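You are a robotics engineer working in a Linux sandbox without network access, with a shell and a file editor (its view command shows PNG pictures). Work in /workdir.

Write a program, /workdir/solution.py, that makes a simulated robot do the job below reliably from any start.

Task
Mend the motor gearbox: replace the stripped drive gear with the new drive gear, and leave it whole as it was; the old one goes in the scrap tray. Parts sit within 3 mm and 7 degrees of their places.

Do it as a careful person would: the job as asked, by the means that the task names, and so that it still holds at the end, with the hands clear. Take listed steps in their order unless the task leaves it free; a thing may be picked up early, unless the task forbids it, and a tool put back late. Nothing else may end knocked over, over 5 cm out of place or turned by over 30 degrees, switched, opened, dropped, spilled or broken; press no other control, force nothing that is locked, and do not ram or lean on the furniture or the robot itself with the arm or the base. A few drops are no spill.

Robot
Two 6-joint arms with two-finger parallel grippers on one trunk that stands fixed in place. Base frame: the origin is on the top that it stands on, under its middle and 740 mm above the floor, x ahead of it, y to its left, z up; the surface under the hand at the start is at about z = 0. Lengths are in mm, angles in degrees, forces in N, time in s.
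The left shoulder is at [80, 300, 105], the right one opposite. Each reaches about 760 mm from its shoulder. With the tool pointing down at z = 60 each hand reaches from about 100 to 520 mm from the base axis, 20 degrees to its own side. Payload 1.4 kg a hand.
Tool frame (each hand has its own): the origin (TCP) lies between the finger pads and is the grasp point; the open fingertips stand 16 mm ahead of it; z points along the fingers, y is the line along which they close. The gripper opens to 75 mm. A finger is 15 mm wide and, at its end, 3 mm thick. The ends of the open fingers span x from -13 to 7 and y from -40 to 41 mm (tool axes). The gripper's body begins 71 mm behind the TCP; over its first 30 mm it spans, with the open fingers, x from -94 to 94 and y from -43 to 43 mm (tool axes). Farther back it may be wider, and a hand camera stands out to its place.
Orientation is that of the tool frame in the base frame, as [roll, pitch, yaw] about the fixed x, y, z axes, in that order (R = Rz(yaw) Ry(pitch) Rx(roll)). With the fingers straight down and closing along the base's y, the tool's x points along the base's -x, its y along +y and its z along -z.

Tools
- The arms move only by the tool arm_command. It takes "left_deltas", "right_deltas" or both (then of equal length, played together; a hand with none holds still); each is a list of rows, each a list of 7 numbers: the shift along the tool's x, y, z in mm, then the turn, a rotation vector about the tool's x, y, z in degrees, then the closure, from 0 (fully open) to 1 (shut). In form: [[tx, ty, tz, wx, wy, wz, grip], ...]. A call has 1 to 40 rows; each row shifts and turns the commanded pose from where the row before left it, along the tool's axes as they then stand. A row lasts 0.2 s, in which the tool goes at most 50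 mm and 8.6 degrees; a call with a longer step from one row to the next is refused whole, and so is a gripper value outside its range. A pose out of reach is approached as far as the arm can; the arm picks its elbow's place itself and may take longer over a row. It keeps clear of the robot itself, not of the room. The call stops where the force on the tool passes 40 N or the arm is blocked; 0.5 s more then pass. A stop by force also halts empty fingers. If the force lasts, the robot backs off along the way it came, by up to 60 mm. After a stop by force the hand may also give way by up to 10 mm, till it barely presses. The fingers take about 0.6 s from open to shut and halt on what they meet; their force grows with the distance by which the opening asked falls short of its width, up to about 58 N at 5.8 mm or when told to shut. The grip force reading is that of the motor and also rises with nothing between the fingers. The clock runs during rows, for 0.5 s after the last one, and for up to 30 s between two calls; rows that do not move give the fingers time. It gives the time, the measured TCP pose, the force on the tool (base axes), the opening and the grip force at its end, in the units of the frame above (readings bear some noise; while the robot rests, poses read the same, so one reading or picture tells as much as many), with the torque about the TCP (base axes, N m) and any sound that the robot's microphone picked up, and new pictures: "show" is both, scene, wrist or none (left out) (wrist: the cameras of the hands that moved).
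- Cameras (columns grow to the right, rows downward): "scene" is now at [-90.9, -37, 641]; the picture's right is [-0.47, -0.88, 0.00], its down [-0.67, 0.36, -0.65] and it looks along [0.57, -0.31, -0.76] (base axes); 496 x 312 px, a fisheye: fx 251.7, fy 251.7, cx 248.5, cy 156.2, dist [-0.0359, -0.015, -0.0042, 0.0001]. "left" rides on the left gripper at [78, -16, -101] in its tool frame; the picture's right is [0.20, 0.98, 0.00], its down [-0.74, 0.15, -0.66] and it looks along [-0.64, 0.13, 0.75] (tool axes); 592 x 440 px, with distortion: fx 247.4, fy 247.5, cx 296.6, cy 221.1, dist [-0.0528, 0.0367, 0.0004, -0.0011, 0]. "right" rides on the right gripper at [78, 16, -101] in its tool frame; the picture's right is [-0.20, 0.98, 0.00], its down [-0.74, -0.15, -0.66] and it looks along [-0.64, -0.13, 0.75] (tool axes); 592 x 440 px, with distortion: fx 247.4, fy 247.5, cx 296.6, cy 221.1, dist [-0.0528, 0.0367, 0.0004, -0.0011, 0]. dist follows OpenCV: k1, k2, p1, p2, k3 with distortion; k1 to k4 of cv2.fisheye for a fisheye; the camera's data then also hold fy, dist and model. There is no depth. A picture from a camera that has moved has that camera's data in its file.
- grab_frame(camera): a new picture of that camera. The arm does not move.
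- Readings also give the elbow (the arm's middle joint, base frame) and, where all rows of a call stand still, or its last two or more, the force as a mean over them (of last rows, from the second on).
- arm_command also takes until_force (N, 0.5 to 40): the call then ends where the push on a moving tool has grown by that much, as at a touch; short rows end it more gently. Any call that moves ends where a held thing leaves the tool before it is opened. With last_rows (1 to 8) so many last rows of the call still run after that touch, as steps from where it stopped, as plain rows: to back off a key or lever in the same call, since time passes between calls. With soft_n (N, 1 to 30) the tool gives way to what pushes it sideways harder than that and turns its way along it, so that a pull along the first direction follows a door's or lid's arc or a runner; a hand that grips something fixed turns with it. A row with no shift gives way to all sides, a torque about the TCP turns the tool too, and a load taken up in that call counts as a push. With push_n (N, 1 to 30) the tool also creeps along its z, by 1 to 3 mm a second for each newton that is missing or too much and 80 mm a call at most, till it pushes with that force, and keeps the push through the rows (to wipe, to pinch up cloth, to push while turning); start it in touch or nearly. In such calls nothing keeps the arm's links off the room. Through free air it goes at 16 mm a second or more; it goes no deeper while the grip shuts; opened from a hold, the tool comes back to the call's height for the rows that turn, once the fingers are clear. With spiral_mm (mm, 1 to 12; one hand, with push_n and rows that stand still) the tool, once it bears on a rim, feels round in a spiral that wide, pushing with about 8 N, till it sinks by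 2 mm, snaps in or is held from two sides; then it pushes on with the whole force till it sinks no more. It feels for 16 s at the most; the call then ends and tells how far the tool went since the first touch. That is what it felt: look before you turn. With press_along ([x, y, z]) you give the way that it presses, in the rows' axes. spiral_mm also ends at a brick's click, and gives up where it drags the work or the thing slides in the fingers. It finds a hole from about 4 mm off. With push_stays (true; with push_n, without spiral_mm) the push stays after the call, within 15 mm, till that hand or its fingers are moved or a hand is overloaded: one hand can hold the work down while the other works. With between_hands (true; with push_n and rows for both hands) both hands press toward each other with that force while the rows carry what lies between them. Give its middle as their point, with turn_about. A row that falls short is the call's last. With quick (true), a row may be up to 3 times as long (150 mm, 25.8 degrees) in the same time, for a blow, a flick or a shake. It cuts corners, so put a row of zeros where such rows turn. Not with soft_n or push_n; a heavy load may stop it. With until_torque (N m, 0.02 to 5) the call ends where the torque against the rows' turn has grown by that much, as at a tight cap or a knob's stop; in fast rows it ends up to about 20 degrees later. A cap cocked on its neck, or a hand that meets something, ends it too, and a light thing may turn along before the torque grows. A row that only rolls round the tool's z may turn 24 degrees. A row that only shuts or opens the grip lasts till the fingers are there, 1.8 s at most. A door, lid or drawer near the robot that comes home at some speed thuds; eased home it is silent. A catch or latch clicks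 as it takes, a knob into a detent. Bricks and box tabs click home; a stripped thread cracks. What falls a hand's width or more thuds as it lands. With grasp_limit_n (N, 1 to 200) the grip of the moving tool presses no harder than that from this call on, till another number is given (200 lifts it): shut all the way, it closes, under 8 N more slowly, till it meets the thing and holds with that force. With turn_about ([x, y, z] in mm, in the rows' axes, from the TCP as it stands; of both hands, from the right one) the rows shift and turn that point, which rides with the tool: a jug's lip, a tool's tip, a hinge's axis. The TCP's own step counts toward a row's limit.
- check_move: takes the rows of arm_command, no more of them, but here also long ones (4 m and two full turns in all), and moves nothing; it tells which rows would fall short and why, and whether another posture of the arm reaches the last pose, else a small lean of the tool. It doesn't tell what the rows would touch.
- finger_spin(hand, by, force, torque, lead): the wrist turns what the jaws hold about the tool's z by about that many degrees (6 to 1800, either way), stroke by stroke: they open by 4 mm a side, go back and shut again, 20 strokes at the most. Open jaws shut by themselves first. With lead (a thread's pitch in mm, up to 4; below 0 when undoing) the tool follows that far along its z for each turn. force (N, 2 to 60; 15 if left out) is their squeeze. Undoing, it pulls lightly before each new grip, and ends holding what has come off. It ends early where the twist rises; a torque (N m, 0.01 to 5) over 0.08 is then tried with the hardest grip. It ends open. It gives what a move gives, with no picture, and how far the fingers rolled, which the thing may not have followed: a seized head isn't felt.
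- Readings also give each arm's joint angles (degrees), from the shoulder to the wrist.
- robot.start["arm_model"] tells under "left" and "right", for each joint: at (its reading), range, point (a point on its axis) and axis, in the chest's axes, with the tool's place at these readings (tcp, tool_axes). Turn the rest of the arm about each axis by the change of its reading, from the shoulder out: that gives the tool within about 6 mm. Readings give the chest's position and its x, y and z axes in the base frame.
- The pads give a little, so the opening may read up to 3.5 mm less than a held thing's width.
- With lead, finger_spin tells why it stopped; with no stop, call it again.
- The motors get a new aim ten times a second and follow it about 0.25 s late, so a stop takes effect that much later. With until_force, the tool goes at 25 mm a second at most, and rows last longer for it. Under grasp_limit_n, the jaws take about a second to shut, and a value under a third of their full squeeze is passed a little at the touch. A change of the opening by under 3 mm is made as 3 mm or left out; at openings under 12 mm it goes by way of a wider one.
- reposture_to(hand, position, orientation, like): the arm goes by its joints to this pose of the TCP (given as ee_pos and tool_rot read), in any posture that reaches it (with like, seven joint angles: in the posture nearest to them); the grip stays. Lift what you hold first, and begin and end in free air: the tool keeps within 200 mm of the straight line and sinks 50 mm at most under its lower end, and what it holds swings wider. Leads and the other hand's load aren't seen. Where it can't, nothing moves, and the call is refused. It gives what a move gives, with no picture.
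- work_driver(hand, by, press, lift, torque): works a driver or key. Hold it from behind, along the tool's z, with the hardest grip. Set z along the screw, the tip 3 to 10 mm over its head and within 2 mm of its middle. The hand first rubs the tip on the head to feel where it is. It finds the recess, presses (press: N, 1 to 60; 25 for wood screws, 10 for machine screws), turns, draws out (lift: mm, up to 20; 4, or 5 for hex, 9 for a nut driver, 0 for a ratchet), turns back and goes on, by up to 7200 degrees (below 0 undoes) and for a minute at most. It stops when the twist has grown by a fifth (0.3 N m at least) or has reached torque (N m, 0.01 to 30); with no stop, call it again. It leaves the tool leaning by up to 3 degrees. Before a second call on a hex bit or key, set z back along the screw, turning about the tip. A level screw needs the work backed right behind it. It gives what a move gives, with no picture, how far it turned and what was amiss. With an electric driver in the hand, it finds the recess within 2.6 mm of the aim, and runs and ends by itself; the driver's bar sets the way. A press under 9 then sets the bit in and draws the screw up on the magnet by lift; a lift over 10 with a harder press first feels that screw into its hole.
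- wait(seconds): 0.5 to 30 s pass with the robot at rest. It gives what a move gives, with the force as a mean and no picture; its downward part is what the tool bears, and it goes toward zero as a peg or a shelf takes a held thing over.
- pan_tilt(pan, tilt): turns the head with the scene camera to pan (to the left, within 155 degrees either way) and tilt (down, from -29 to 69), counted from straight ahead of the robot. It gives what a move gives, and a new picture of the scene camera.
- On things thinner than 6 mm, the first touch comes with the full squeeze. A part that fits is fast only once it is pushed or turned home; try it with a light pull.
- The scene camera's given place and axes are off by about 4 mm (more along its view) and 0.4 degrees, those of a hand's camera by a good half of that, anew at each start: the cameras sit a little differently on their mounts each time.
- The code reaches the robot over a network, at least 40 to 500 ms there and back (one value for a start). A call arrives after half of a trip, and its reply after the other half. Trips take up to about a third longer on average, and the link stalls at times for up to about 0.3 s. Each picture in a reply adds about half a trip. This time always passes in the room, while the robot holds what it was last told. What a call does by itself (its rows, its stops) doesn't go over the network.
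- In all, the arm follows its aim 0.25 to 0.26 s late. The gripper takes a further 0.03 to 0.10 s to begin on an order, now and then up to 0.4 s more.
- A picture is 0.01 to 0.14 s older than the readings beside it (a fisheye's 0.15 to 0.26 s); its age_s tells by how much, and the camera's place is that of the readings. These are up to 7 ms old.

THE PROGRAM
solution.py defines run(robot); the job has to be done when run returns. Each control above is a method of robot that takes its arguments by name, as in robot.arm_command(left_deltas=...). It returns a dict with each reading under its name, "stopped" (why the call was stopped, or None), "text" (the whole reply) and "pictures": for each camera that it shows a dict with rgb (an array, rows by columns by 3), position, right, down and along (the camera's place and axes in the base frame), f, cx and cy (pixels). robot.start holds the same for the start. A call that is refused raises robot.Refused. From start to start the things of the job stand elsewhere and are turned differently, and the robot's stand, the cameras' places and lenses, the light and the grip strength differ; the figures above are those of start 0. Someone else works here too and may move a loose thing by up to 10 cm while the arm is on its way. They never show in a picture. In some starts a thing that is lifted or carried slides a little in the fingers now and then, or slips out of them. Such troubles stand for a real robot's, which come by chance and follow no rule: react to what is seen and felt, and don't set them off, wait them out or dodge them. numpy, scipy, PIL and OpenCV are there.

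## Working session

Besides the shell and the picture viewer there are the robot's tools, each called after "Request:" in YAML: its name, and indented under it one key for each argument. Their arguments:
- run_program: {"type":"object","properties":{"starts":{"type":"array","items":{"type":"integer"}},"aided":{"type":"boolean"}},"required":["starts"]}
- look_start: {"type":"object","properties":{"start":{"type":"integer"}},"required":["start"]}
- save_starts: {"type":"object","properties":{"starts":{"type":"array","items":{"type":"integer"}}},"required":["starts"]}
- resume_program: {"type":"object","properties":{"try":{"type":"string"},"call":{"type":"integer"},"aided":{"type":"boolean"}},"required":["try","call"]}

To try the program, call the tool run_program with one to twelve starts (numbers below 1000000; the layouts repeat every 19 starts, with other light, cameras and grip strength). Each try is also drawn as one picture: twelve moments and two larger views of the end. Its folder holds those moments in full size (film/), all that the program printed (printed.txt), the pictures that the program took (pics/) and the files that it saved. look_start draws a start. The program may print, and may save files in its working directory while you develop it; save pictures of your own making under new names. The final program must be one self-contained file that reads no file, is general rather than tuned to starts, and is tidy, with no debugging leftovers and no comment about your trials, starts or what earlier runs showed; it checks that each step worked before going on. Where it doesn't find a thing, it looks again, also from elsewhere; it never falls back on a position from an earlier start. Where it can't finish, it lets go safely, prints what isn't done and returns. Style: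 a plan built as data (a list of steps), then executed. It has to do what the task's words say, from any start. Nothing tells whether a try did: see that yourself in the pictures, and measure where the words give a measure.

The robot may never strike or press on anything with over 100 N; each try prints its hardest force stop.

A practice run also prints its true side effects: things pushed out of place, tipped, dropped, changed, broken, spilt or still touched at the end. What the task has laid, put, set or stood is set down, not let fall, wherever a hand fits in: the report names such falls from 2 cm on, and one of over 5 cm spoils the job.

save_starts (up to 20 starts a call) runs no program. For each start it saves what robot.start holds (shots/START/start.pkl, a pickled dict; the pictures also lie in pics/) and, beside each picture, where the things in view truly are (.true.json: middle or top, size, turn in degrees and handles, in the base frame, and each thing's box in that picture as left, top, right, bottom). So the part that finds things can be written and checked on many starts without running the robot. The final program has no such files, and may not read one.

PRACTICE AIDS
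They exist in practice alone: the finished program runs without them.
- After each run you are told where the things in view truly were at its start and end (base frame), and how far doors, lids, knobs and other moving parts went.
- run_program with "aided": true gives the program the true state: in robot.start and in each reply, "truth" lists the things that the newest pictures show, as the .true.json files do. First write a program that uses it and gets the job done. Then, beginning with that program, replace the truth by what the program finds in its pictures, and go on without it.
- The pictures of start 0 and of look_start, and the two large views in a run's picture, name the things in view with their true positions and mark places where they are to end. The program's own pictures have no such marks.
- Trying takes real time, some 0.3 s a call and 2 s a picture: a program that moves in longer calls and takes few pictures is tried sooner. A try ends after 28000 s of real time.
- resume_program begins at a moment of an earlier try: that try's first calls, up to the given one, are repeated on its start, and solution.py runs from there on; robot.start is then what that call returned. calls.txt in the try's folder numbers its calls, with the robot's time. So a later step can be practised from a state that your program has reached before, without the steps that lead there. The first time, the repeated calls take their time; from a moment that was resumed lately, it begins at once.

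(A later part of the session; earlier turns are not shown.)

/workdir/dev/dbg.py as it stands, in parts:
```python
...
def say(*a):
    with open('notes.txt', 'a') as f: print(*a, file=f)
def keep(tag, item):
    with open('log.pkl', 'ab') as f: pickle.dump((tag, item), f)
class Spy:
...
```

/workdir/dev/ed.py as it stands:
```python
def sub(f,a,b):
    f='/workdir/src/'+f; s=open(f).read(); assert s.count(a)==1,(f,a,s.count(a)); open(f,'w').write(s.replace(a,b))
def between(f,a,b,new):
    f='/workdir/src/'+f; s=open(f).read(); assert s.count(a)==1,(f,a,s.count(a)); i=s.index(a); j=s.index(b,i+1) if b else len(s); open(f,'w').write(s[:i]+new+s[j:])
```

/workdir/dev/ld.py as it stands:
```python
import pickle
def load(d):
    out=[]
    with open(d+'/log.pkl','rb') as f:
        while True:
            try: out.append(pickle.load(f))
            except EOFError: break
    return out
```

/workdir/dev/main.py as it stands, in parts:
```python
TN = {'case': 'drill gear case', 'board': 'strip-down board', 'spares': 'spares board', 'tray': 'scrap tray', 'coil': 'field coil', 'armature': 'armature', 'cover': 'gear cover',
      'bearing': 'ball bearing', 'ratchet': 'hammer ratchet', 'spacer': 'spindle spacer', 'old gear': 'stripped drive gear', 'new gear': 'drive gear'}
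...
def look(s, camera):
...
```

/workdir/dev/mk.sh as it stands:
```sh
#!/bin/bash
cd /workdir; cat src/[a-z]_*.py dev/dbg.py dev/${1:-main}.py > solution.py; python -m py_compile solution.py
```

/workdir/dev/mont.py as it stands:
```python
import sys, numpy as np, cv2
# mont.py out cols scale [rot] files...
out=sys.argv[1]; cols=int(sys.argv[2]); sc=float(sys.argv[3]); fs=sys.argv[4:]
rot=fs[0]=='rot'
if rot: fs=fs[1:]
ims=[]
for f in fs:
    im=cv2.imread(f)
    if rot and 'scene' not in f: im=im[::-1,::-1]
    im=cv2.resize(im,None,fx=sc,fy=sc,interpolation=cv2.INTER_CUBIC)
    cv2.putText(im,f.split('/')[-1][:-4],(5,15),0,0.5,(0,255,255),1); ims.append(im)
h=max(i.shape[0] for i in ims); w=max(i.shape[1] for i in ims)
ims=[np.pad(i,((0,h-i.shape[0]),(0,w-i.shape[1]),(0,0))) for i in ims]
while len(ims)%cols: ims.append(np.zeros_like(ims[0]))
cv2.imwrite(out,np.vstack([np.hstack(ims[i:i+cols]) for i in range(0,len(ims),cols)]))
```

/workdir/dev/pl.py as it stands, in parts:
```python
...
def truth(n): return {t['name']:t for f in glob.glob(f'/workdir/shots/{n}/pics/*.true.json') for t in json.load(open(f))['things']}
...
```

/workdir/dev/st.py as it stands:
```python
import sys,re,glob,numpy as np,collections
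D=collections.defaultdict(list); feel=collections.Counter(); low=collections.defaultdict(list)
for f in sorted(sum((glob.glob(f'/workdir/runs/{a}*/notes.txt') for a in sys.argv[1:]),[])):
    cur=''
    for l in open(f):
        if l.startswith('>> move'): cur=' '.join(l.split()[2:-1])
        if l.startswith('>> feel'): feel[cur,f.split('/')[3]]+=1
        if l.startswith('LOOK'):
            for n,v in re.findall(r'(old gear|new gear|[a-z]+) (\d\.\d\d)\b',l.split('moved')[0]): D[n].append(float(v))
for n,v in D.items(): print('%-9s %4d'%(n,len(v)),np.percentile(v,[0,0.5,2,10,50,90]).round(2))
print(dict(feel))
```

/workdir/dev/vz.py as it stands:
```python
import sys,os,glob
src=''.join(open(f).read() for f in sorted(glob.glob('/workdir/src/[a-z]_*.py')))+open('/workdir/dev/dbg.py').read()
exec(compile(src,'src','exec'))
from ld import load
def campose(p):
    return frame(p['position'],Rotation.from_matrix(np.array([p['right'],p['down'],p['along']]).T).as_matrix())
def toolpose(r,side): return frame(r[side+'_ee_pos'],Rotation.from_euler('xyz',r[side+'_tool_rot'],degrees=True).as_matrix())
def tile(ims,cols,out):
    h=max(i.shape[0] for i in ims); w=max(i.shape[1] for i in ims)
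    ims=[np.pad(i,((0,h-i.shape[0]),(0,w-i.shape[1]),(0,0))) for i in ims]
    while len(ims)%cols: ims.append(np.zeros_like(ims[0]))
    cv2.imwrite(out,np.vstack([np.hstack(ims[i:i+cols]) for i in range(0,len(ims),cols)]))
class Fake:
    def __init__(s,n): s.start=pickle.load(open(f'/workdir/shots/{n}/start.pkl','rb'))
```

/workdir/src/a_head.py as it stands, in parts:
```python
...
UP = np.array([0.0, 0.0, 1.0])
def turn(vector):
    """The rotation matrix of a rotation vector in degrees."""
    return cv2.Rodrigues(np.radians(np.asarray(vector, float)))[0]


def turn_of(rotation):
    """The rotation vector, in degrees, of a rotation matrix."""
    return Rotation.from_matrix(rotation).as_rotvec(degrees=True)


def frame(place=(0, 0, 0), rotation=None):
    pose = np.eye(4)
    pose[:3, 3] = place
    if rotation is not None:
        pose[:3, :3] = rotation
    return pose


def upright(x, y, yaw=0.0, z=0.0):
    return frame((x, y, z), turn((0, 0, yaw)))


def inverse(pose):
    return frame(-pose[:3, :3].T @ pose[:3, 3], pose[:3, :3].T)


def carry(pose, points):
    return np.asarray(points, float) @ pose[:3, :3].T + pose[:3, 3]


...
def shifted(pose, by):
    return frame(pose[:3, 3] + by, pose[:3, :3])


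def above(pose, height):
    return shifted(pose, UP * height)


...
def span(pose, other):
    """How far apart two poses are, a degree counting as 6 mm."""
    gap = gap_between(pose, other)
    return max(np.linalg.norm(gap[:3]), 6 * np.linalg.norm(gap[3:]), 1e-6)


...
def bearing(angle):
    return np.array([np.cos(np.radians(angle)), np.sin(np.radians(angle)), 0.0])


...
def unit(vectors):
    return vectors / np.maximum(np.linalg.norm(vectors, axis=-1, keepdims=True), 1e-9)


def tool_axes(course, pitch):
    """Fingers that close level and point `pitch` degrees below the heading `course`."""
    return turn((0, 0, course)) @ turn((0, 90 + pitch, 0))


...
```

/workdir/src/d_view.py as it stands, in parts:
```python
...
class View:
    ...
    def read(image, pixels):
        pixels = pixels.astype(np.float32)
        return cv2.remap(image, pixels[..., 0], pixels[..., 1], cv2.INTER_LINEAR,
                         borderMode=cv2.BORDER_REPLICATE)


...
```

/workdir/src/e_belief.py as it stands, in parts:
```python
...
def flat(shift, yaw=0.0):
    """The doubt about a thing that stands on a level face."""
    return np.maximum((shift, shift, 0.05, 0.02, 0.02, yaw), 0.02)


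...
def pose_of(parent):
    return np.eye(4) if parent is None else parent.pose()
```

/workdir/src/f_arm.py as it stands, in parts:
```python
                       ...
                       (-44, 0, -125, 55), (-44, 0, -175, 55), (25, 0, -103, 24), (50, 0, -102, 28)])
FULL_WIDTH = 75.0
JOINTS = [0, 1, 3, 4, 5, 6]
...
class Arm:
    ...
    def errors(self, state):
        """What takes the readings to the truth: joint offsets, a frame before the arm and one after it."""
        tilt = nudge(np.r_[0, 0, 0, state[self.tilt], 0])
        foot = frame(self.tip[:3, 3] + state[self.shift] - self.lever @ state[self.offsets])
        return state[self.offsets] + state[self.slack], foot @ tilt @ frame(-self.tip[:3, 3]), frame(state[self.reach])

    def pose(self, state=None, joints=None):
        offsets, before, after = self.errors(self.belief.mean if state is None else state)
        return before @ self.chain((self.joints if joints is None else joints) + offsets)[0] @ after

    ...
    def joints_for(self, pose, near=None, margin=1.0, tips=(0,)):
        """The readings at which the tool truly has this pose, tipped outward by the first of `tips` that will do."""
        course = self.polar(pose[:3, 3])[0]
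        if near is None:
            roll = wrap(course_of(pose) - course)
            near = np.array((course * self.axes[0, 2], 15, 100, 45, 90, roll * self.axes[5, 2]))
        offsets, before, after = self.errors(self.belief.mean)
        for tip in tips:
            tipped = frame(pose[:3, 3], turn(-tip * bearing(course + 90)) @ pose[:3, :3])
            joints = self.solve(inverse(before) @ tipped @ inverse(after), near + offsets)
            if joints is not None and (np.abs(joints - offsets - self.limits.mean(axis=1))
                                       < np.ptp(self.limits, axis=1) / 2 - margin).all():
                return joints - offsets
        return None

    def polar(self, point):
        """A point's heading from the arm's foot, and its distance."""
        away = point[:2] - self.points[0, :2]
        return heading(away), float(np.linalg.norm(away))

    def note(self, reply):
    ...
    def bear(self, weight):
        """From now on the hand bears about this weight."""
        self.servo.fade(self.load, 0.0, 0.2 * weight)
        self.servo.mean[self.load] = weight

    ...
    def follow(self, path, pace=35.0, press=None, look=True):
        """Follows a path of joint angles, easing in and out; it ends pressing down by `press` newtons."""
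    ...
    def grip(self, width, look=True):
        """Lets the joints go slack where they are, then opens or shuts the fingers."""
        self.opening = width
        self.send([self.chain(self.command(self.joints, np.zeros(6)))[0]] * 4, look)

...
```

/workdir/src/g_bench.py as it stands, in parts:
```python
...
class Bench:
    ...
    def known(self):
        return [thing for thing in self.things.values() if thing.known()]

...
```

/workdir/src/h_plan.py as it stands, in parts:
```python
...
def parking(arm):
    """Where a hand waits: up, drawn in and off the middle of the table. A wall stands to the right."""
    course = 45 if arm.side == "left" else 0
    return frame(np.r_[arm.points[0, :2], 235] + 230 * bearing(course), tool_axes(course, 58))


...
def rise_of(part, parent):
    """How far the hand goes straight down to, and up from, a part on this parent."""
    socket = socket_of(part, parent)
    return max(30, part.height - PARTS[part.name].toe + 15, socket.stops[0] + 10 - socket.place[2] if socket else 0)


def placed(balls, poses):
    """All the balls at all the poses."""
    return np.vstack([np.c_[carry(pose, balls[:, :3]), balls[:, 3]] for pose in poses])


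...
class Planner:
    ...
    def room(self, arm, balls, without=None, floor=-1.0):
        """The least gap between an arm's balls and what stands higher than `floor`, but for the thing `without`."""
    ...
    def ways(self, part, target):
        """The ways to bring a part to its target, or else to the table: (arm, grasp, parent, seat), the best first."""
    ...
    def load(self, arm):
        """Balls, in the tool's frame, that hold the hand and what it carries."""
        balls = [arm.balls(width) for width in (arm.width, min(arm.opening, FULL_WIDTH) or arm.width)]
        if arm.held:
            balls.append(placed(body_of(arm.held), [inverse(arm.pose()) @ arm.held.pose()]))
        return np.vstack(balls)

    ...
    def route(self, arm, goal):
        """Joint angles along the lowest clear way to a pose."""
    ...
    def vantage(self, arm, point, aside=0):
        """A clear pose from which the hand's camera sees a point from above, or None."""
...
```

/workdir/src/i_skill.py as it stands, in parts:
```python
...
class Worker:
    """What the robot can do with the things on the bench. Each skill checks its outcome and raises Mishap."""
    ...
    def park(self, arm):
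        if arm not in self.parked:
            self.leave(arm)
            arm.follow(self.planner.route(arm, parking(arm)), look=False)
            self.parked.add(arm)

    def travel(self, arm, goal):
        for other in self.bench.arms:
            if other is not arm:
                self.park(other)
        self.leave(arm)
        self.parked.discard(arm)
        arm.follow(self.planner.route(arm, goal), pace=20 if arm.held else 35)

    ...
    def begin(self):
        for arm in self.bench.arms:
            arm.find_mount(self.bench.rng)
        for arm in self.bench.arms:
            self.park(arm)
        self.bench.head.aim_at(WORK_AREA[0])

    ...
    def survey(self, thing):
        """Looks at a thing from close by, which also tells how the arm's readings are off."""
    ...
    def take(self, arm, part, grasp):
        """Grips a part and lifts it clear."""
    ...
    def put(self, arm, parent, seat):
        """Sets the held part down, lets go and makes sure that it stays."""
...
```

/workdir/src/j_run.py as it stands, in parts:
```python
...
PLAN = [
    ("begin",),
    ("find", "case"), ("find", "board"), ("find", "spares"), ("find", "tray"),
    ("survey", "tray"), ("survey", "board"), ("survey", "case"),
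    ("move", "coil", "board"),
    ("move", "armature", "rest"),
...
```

View /workdir/start0/pics/000_scene.png

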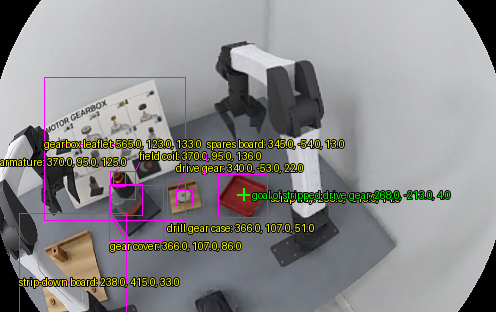

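```bash
cd /workdir/dev; export OMP_NUM_THREADS=1; cat > t.py <<'E'
from vz import *
W=Worker(Fake(0))
for a in W.bench.arms:
    print(a.side); print(np.c_[a.rest,a.limits,a.points,a.axes]); print(a.tip)
a=W.bench.arms[0]
t=time.time()
for i in range(50): a.joints_for(parking(a))
print((time.time()-t)/50)
E
python t.py; ls ../runs/008_start4; cat ../runs/008_start4/printed.txt; tail -12 ../runs/008_start4/notes.txt | cut -c1-420; python -c "
import json;d=json.load(open('/workdir/shots/0/pics/000_scene.true.json'));print(d['things'][:3])"
```

```text
left
[[   0.47 -148.    173.     60.    299.8    64.1     0.      0.     -1.  ]
 [  25.43  -88.    118.     80.    299.6   105.      0.01    1.      0.  ]
 [  74.51    2.    175.    193.4   298.7   343.5     0.01    1.      0.  ]
 [  80.58  -88.     88.    445.    296.6   360.3     0.01    1.      0.  ]
 [  89.6     2.    178.    483.8   296.3   285.9     1.     -0.01   -0.01]
 [   0.48 -118.    118.    444.    296.4   251.      0.01    0.01    1.  ]]
[[ -1.    -0.    -0.01 398.8 ]
 [ -0.     1.    -0.01 295.5 ]
 [  0.01  -0.01  -1.   120.4 ]
 [  0.     0.     0.     1.  ]]
right
[[   0.45 -148.    173.     60.   -300.2    64.1     0.      0.      1.  ]
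 [  26.18  -88.    118.     80.   -300.    105.     -0.01    1.      0.  ]
 [  73.6     2.    175.    196.5  -299.1   342.     -0.01    1.      0.  ]
 [  81.9   -88.     88.    448.1  -297.2   359.4    -0.01    1.      0.  ]
 [  89.65    2.    178.    485.4  -296.9   284.3    -1.     -0.01    0.03]
 [   0.4  -118.    118.    444.9  -297.    250.2    -0.03    0.01   -1.  ]]
[[  -1.     -0.     -0.03  397.  ]
 [  -0.      1.      0.01 -296.3 ]
 [   0.03    0.01   -1.    120.6 ]
 [   0.      0.      0.      1.  ]]
0.0022022342681884766
calls.txt
film
film.png
log.pkl
notes.txt
pics
printed.txt
solution.py
v004h.jpg
v005.jpg
v006.jpg
v008.jpg
v009.jpg
v010.jpg
v011.jpg
v012.jpg
v013.jpg
v015.jpg
v016.jpg
v017.jpg
v018.jpg
v020.jpg
v021.jpg
v022.jpg
v024.jpg
v025.jpg
v026.jpg
v027.jpg
v028.jpg
v029.jpg
v030.jpg
v031.jpg
v032.jpg
v033.jpg
v035.jpg
v036.jpg
v037.jpg
v038.jpg
v039.jpg
v041.jpg
#42 put left board - the left hand was stopped: stopped in row 8 (left hand): the held thing left the tool; the commanded pose is now the measured one
Stopped, as the left hand was stopped: stopped in row 8 (left hand): the held thing left the tool; the commanded pose is now the measured one. Not done: move cover board; move bearing board; move ratchet board; move spacer board; move old gear tray; move new gear case; move spacer case; move ratchet case; move bearing case; move cover case; move armature case; move coil case; end
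calls 42 time 189.7 cpu 88
LOOK 38 left 0.3s case 0.80 cover 0.87 moved [-0.  -0.1 -0.1 -0.  -0.  -0. ]  ERR case[ 0.7 -1.   0. ] t0/0.0 cover[ 0.7 -0.9 -0.2] t0/0.0
  #39 arm_command 1 {'show': 'wrist'} t 179.2 left [260.0, 112.9, 87.5] F [-0.2, -0.3, 0.6] w 73.3 0.1  
LOOK 39 left 0.4s case 0.78 cover 0.88 moved [-0.   0.  -0.1  0.1 -0.1 -0. ]  ERR case[ 0.7 -1.   0. ] t0/0.0 cover[ 0.7 -0.9 -0.2] t0/0.0
<< settle [-0.2 -0.4  0.4 -0.1  0.2 -0.1] 1s
  #40 arm_command 4 {'show': 'wrist'} t 181.3 left [260.4, 113.0, 87.4] F [-1.3, -0.4, -0.4] w 55.6 55.2  
  #41 arm_command 9 {'show': 'wrist'} t 184.1 left [260.0, 115.0, 141.0] F [-0.6, -0.2, -2.6] w 55.6 55.2  
LOOK 41 left 2.2s case 0.61 cover 0.83 ratchet 0.79 old gear 0.44 moved [ 0.2 -0.6  0.2 -0.1 -0.1 -0. ] held [ 0.3  0.1 -0.  -0.1 -0.2 -0. ] ERR case[ 0.7 -1.   0. ] t0/0.0 cover[ 1.2 -1.  -0.6] t0/0.3
>> put left board #41
>> park right #41
  #42 arm_command 17 {'show': 'wrist'} t 189.7 left [328.0, 215.5, 146.9] F [1.2, -0.1, -0.7] w 0.0 42.0 stopped in row 8 (left hand): the held thing left the tool; the commanded pose is now the measured one ["left joints allow a turn about the tool's z of: [110.0, -140.0]", 'stopped in row 8 (left hand): the held thing left the tool; the commanded pose is now the measured one']
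!! put left board the left hand was stopped: stopped in row 8 (left hand): the held thing left the tool; the commanded pose is now the measured one
!! move cover board the left hand was stopped: stopped in row 8 (left hand): the held thing left the tool; the commanded pose is now the measured one
[{'name': 'drill gear case', 'centre': [366.0, 107.0, 51.0], 'size': [132.0, 110.0, 102.0], 'yaw': -71.0, 'tilt': 0, 'foot_top_z': [0.0, 103.0], 'box': [109, 185, 163, 240]}, {'name': 'drive gear', 'centre': [340.0, -53.0, 22.0], 'size': [43.0, 42.0, 10.0], 'yaw': -100.0, 'tilt': 0, 'foot_top_z': [17.0, 27.0], 'box': [176, 190, 192, 205]}, {'name': 'armature', 'centre': [370.0, 95.0, 125.0], 'size': [34.0, 34.0, 138.0], 'yaw': -71.0, 'tilt': 0, 'foot_top_z': [56.0, 194.0], 'box': [113, 171, 125, 186]}]
```

```bash
cd /workdir/dev; export OMP_NUM_THREADS=1; python - <<'E'
from ed import *
between('f_arm.py','''        course = self.polar(pose[:3, 3])[0]
        if near is None:''','''        offsets, before, after = self.errors(self.belief.mean)
        for tip''','''        course = self.polar(pose[:3, 3])[0]
        if near is None:
            swing = self.polar(carry(pose, WRIST))[0]
            wrist = turn((0, 0, -swing)) @ pose[:3, :3] @ tool_axes(0, 90).T
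            pitch, yaw, roll = Rotation.from_matrix(wrist).as_euler("YXZ", degrees=True)
            near = np.array((0, 15, 100, 65 + pitch, 90, 0)) + self.outward * np.array((-swing, 0, 0, 0, yaw, roll))
''')
sub('f_arm.py','''FULL_WIDTH = 75.0''','''WRIST = (-45, 0, -165)  # in the tool's frame
FULL_WIDTH = 75.0''')
E
cat > h1.py <<'E'
def run(robot):
    R = Spy(robot); W = Worker(R); L, Rr = W.bench.arms
    for a in (L, Rr): W.park(a)
    def jgo(a, pose):
        end = a.joints_for(pose); print(a.side, 'joints', end)
        a.follow(np.linspace(a.joints, end, 60), look=False)
    def axes(z, x):
        z = unit(np.array(z, float)); x = unit(np.array(x, float) - z * (z @ x)); return np.c_[x, np.cross(z, x), z]
    P = np.array((250, 0, 290.))
    for zl, xl, zr, xr, wl, wr in (((0, -1, 0), (0, 0, -1), (0, 1, 0), (0, 0, -1), 56, 74), ((0, -1, 0), (0, 0, -1), (0, 1, 0), (-1, 0, 0), 32, 50), ((0.6, -0.8, 0), (0, 0, -1), (0.6, 0.8, 0), (0, 0, -1), 34, 52)):
        L.opening, Rr.opening = wl, wr
        Al, Ar = axes(zl, xl), axes(zr, xr)
        try:
            jgo(Rr, frame(P - Ar[:, 2] * 110, Ar)); jgo(L, frame(P - Al[:, 2] * 14, Al))
            print(L.reading[:3, 3], Rr.reading[:3, 3])
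            print(R.check_move(right_deltas=[[0, 0, 8, 0, 0, 0, 1 - wr / 75]] * 15)['text'])
            R.pan_tilt(pan=5.0, tilt=45.0); R.grab_frame(camera='right')
        except Mishap as m: print(m)
E
./mk.sh h1; python - <<'E'
from vz import *
W=Worker(Fake(0))
def axes(z, x):
    z = unit(np.array(z, float)); x = unit(np.array(x, float) - z * (z @ x)); return np.c_[x, np.cross(z, x), z]
P = np.array((250, 0, 290.))
for zl, xl, zr, xr, wl, wr in (((0, -1, 0), (0, 0, -1), (0, 1, 0), (0, 0, -1), 56, 74), ((0, -1, 0), (0, 0, -1), (0, 1, 0), (-1, 0, 0), 32, 50), ((0.6, -0.8, 0), (0, 0, -1), (0.6, 0.8, 0), (0, 0, -1), 34, 52)):
    Al, Ar = axes(zl, xl), axes(zr, xr)
    print(W.bench.arms[0].joints_for(frame(P - Al[:, 2] * 14, Al)),W.bench.arms[1].joints_for(frame(P - Ar[:, 2] * 110, Ar)))
for a in W.bench.arms: print(a.joints_for(parking(a)))
E
```

```text
[ 32.17 -27.44 132.42 -14.99  32.16   0.  ] [  7.2  -35.74 136.15 -10.43   7.19   0.03]
[ 32.17 -27.44 132.42 -14.99  32.16   0.  ] [  5.85 -23.24 140.2  -26.98   5.85  90.02]
[ 62.25 -39.81 137.62  -7.82  99.12   0.  ] [ 73.01 -63.78 141.06  12.71 109.87  -0.  ]
[-45.   -23.34 100.06  71.28  89.99  -0.  ]
[  0.02 -23.34 100.06  71.27  90.01   0.01]
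```

```bash
cd /workdir/dev; export OMP_NUM_THREADS=1; sed -i 's/P = np.array((250, 0, 290.))/P = np.array((390, 0, 335.))/' h1.py; ./mk.sh h1; python - <<'E'
from vz import *
W=Worker(Fake(0))
def axes(z, x):
    z = unit(np.array(z, float)); x = unit(np.array(x, float) - z * (z @ x)); return np.c_[x, np.cross(z, x), z]
P = np.array((390, 0, 335.))
for zl, xl, zr, xr, wl, wr in (((0, -1, 0), (0, 0, -1), (0, 1, 0), (0, 0, -1), 56, 74), ((0, -1, 0), (0, 0, -1), (0, 1, 0), (-1, 0, 0), 32, 50), ((0.6, -0.8, 0), (0, 0, -1), (0.6, 0.8, 0), (0, 0, -1), 34, 52)):
    Al, Ar = axes(zl, xl), axes(zr, xr)
    print(W.bench.arms[0].joints_for(frame(P - Al[:, 2] * 14, Al)),W.bench.arms[1].joints_for(frame(P - Ar[:, 2] * 110, Ar)))
import json
for n in range(19):
    tr={t['name']:t for f in glob.glob(f'/workdir/shots/{n}/pics/*.true.json') for t in json.load(open(f))['things']}
    print(n, [(k,tr[k]['centre'],tr[k]['yaw']) for k in ('gearbox leaflet','drill gear case') if k in tr], tr.get('gearbox leaflet',{}).get('size'))
E
```

```text
[ 19.91   1.07 100.43 -11.51  19.9    0.01] [  4.16  -3.28 104.67 -11.45   4.15   0.05]
[ 19.91   1.07 100.43 -11.51  19.9    0.01] [  3.67   6.68 104.42 -21.14   3.66  90.03]
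[ 35.04 -16.37 115.44  -9.08  71.9    0.  ] [ 25.76 -36.29 125.99   0.29  62.63  -0.  ]
0 [('gearbox leaflet', [565.0, 123.0, 133.0], -90.0), ('drill gear case', [366.0, 107.0, 51.0], -71.0)] [420.0, 193.0, 265.0]
1 [('gearbox leaflet', [594.0, 190.0, 133.0], -93.0), ('drill gear case', [379.0, 113.0, 51.0], -67.0)] [420.0, 193.0, 265.0]
2 [('gearbox leaflet', [552.0, 49.0, 133.0], -87.0), ('drill gear case', [225.0, 62.0, 51.0], -57.0)] [420.0, 193.0, 265.0]
3 [('gearbox leaflet', [571.0, 126.0, 133.0], -91.0), ('drill gear case', [369.0, 160.0, 51.0], -58.0)] [420.0, 193.0, 265.0]
4 [('gearbox leaflet', [592.0, 110.0, 133.0], -94.0), ('drill gear case', [260.0, 101.0, 51.0], -61.0)] [420.0, 193.0, 265.0]
5 [('gearbox leaflet', [561.0, 51.0, 133.0], -90.0), ('drill gear case', [340.0, 111.0, 51.0], -107.0)] [420.0, 193.0, 265.0]
6 [('gearbox leaflet', [602.0, 75.0, 133.0], -91.0), ('drill gear case', [278.0, 66.0, 51.0], -125.0)] [420.0, 193.0, 265.0]
7 [('gearbox leaflet', [596.0, 183.0, 133.0], -94.0), ('drill gear case', [236.0, 152.0, 51.0], -105.0)] [420.0, 193.0, 265.0]
8 [('gearbox leaflet', [556.0, 96.0, 133.0], -93.0), ('drill gear case', [316.0, 153.0, 51.0], -107.0)] [420.0, 193.0, 265.0]
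9 [('gearbox leaflet', [572.0, 127.0, 133.0], -96.0), ('drill gear case', [287.0, 115.0, 51.0], -116.0)] [420.0, 193.0, 265.0]
10 [('gearbox leaflet', [560.0, 175.0, 133.0], -90.0), ('drill gear case', [360.0, 145.0, 51.0], -89.0)] [420.0, 193.0, 265.0]
11 [('gearbox leaflet', [592.0, 182.0, 133.0], -88.0), ('drill gear case', [398.0, 135.0, 51.0], -113.0)] [420.0, 193.0, 265.0]
12 [('gearbox leaflet', [596.0, 192.0, 133.0], -87.0), ('drill gear case', [354.0, 109.0, 51.0], -131.0)] [420.0, 193.0, 265.0]
13 [('gearbox leaflet', [577.0, 210.0, 133.0], -89.0), ('drill gear case', [360.0, 108.0, 51.0], -107.0)] [420.0, 193.0, 265.0]
14 [('gearbox leaflet', [613.0, 171.0, 133.0], -91.0), ('drill gear case', [405.0, 115.0, 51.0], -59.0)] [420.0, 193.0, 265.0]
15 [('gearbox leaflet', [583.0, -22.0, 133.0], -97.0), ('drill gear case', [252.0, 35.0, 51.0], -89.0)] [420.0, 193.0, 265.0]
16 [('gearbox leaflet', [610.0, 125.0, 133.0], -90.0), ('drill gear case', [422.0, 149.0, 51.0], -102.0)] [420.0, 193.0, 265.0]
17 [('gearbox leaflet', [560.0, 175.0, 133.0], -90.0), ('drill gear case', [364.0, 176.0, 51.0], -57.0)] [420.0, 193.0, 265.0]
18 [('gearbox leaflet', [613.0, 113.0, 133.0], -90.0), ('drill gear case', [254.0, 136.0, 51.0], -85.0)] [420.0, 193.0, 265.0]
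```

```bash
cd /workdir/dev; sed -i 's/P = np.array((390, 0, 335.))/P = np.array((380, 0, 340.))/; s/Ar\[:, 2\] \* 110/Ar[:, 2] * 80/; s/\] \* 15)/] * 12)/' h1.py; ./mk.sh h1
```

```text
(no output)
```

Request:
run_program:
  starts: [2]
  aided: true

```text
start 2: the program ran to its end; ended at 38 s after 17 calls; force stops 0; side effects: none; picture: runs/010_start2/film.png
truly, at the start (base frame, mm): drill gear case middle [225.0, 62.0, 51.0], turned -57.0 degrees; drive gear middle [372.0, -99.0, 22.0], turned -99.0 degrees; armature middle [232.0, 51.0, 125.0], turned -57.0 degrees; field coil middle [232.0, 51.0, 136.0], turned -57.0 degrees; gear cover middle [225.0, 62.0, 86.0], turned -57.0 degrees; scrap top [316.0, -274.0, 4.0], turned -126.0 degrees; scrap tray middle [316.0, -274.0, 14.0], turned -126.0 degrees; strip-down board middle [273.0, 369.0, 33.0], turned -81.0 degrees; spares board middle [377.0, -100.0, 13.0], turned -99.0 degrees; gearbox leaflet middle [552.0, 49.0, 133.0], turned -87.0 degrees
truly, at the end (base frame, mm): drill gear case middle [225.0, 62.0, 51.0], turned -57.0 degrees; drive gear middle [372.0, -99.0, 22.0], turned -99.0 degrees; armature middle [232.0, 51.0, 125.0], turned -57.0 degrees; field coil middle [232.0, 51.0, 136.0], turned -57.0 degrees; gear cover middle [225.0, 62.0, 86.0], turned -57.0 degrees; scrap top [316.0, -274.0, 4.0], turned -126.0 degrees; gearbox leaflet middle [552.0, 49.0, 133.0], turned -87.0 degrees; spares board middle [377.0, -100.0, 13.0], turned -99.0 degrees; scrap tray middle [316.0, -274.0, 14.0], turned -126.0 degrees
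right joints [  9.5   -4.61 104.82 -10.22   9.5    0.02]
left joints [ 20.53  -0.89 101.27 -10.36  20.54  -0.02]
[379.5  14.6 337.7] [380.7 -79.6 336.8]
every row is in reach
right joints [  8.37   5.07 105.11 -20.2    8.37  90.02]
left joints [ 20.53  -0.89 101.27 -10.36  20.54  -0.02]
[380.6  14.1 342.6] [379.3 -80.4 342.4]
every row is in reach
right joints [ 30.84 -31.91 123.14  -1.22  67.71   0.  ]
left joints [ 36.36 -18.01 115.45  -7.44  73.23  -0.  ]
[370.7  10.2 342.2] [332.6 -63.6 341. ]
every row is in reach
```

```bash
cd /workdir; ls runs/010_start2/pics; python dev/mont.py /tmp/m.png 3 1 runs/010_start2/pics/*.png
```

```text
000_left.json
000_left.png
000_right.json
000_right.png
000_scene.json
000_scene.png
009_scene.json
009_scene.png
010_right.json
010_right.png
015_scene.json
015_scene.png
016_right.json
016_right.png
021_scene.json
021_scene.png
022_right.json
022_right.png
```

View /tmp/m.png

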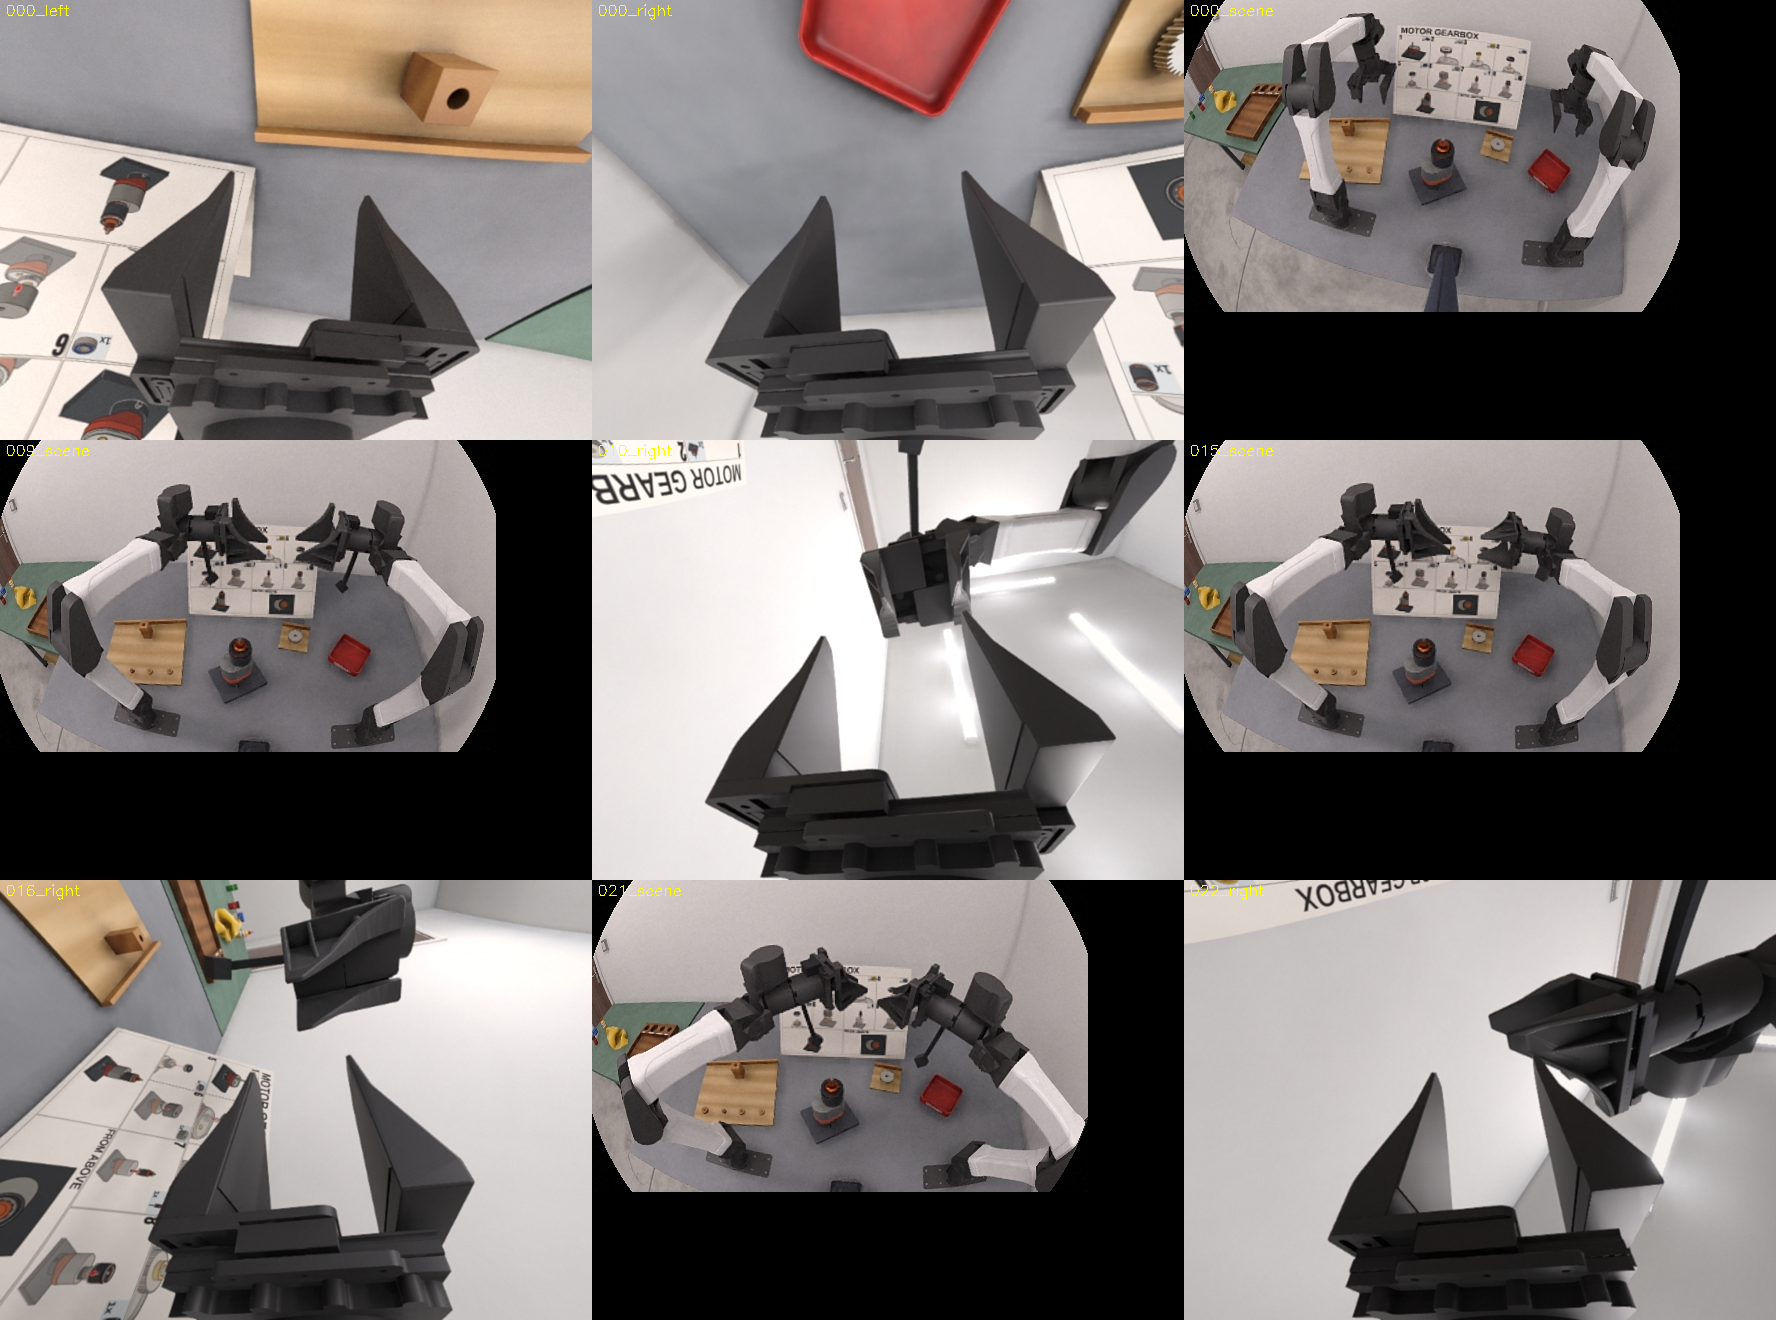

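```bash
cd /workdir; ls runs/008_start4/film runs/009_start3/film | head -40; ls runs/008_start4/pics | tail -4;  ls runs/009_start3/pics | tail -4; ls runs/009_start0/pics | tail -4; python dev/mont.py /tmp/m.png 3 1 rot $(ls runs/008_start4/pics/*.png | tail -1) $(ls runs/009_start3/pics/*.png | tail -1) $(ls runs/009_start0/pics/*.png | tail -1)
```

```text
runs/008_start4/film:
00_0s.png
01_11s.png
02_47s.png
03_56s.png
04_69s.png
05_86s.png
06_107s.png
07_126s.png
08_145s.png
09_153s.png
10_173s.png
11_190s.png

runs/009_start3/film:
00_0s.png
01_11s.png
02_61s.png
03_81s.png
04_115s.png
05_136s.png
06_181s.png
07_227s.png
08_270s.png
09_331s.png
10_396s.png
11_467s.png
057_left.json
057_left.png
059_left.json
059_left.png
122_left.json
122_left.png
123_left.json
123_left.png
021_left.json
021_left.png
022_left.json
022_left.png
```

View /tmp/m.png

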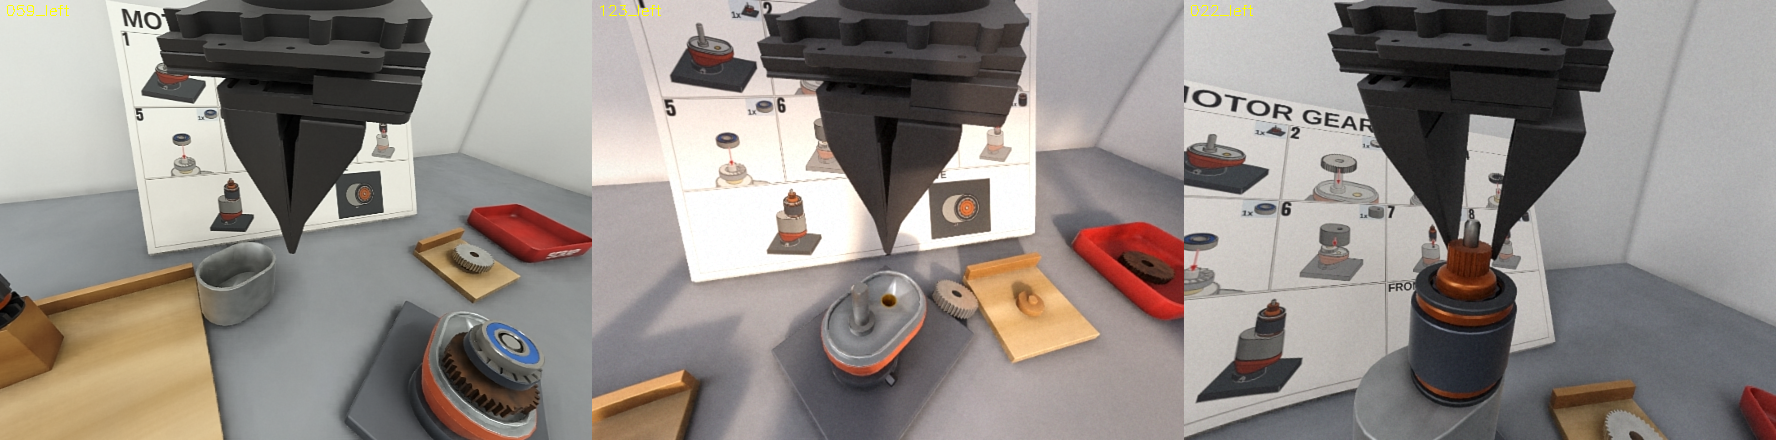

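```bash
cd /workdir/dev; python st.py 009; cat > d1.py <<'E'
exec(open('/workdir/dev/main.py').read()) if False else None
E
cat main.py > d1.py; cat >> d1.py <<'E'
THERE = 0.05
def send_open(s, aims, k):
    rows = []
    for i, aim in enumerate(aims):
        step = inverse(s.aim) @ aim; s.aim = aim
        rows.append([*step[:3, 3].tolist(), *turn_of(step[:3, :3]).tolist(), 1.0 if i < k else 0.0])
    s.note(s.robot.arm_command(**{f"{s.side}_deltas": rows}, show='wrist')); s.opening = 75
def run(robot):
    global SPY
    SPY = Spy(robot); W = Worker(SPY); B, P, T = W.bench, W.planner, W.bench.things
    rng = np.random.default_rng(int(abs(robot.start['left_ee_pos'][0] * 1000 + robot.start['right_ee_pos'][1] * 10)))
    W.begin()
    for k in ('case', 'board', 'spares', 'tray'):
        t = SPY.truth[TN[k]]; T[k].put(None, upright(*t['centre'][:2], t['yaw']), flat(2, 2))
    B.look(B.head)
    for k in ('tray', 'board', 'case'): W.survey(T[k])
    for name, target in [s[1:] for s in PLAN if s[0] == 'move'][:8]:
        part, target = T[name], T[target]
        try:
            arm, grasp, parent, seat = next(P.ways(part, target)); W.take(arm, part, grasp)
            arm, grasp, parent, seat = next(P.ways(part, target))
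            path = P.route(arm, above(pose_of(parent) @ seat @ grasp, rise_of(part, parent)))
            poses = [arm.pose(joints=j) for j in path]; ends = np.cumsum([0, *(span(a, b) for a, b in zip(poses, poses[1:]))])
            k = max(3, int(np.searchsorted(ends, ends[-1] * rng.uniform(0.2, 0.85))))
            arm.follow(path[:k], pace=25, look=False)
            if rng.random() < 0.6:
                for _ in range(40):
                    p = above(arm.pose(), rng.uniform(0, 30)); p = frame(p[:3, 3], turn(bearing(rng.uniform(0, 360)) * rng.uniform(40, 100)) @ p[:3, :3])
                    j = arm.joints_for(p, margin=4)
                    if j is None: continue
                    way = np.linspace(arm.joints, j, 40)
                    if P.room(arm, placed(P.load(arm), [arm.pose(joints=q) for q in way])) > 10 and max(abs(arm.pose(joints=q)[1, 3]) for q in way) < 420 and p[0, 3] < 420 and p[2, 2] < -0.1 and abs(j[0]) < 70:
                        arm.follow(way, look=False); break
            last = part.pose(); d = unit(poses[-1][:3, 3] - arm.pose()[:3, 3]) * (1, 1, 0)
            send_open(arm, [shifted(arm.aim, d * 12 * i + UP * 2 * i) for i in range(1, 4)], 0)
            arm.held = None; arm.bear(0); part.put(None, None, flat(1)); W.ceilings.clear()
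            keep('drop', dict(name=name, last=last)); say('DROP', name, last[:3, 3].round())
            B.look(arm)
            point = last[:3, 3] * (1, 1, 0); n = 0
            for a in sorted(B.arms, key=lambda a: a.polar(point)[1]):
                for aside in (0, 40, -40):
                    g = P.vantage(a, point, aside)
                    if g is not None and n < 4:
                        W.travel(a, above(g, 30) if a.joints_for(above(g, 30), margin=3) is not None else g); B.look(a); n += 1
            W.end(); B.head.picture = SPY.grab_frame(camera='scene')['pictures']['scene']; B.look(B.head)
            t = SPY.truth[TN[name]]; print(name, last[:3, 3].round(), '->', t['centre'], t['tilt'], t['yaw']); keep('end', dict(name=name, truth=t))
        except (Mishap, StopIteration) as m:
            print('FAIL', name, m)
            for a in B.arms:
                if a.held: a.held.put(None, None, flat(1)); a.held = None; a.bear(0); a.grip(75)
            if part.known() and name != 'new gear': break
E
./mk.sh d1
```

```text
case       597 [0.25 0.27 0.36 0.52 0.67 0.93]
cover      494 [0.   0.   0.2  0.48 0.72 0.89]
coil       445 [0.29 0.3  0.37 0.49 0.7  0.83]
board      699 [0.45 0.55 0.68 0.82 0.97 1.  ]
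rest       393 [0.3  0.32 0.38 0.56 0.79 0.94]
new gear   440 [0.   0.1  0.15 0.26 0.64 0.87]
spares     511 [0.49 0.64 0.69 0.84 0.96 0.99]
tray       371 [0.25 0.31 0.37 0.66 0.8  0.93]
armature   336 [0.54 0.64 0.68 0.72 0.9  0.97]
ratchet    222 [0.   0.34 0.57 0.65 0.83 0.91]
old gear   298 [0.13 0.25 0.35 0.4  0.55 0.72]
bearing    223 [0.15 0.26 0.4  0.55 0.78 0.91]
spacer     131 [0.   0.29 0.5  0.62 0.75 0.9 ]
{('bearing case', '009_start2'): 1, ('cover board', '009_start8'): 1, ('old gear tray', '009_start8'): 4}
```

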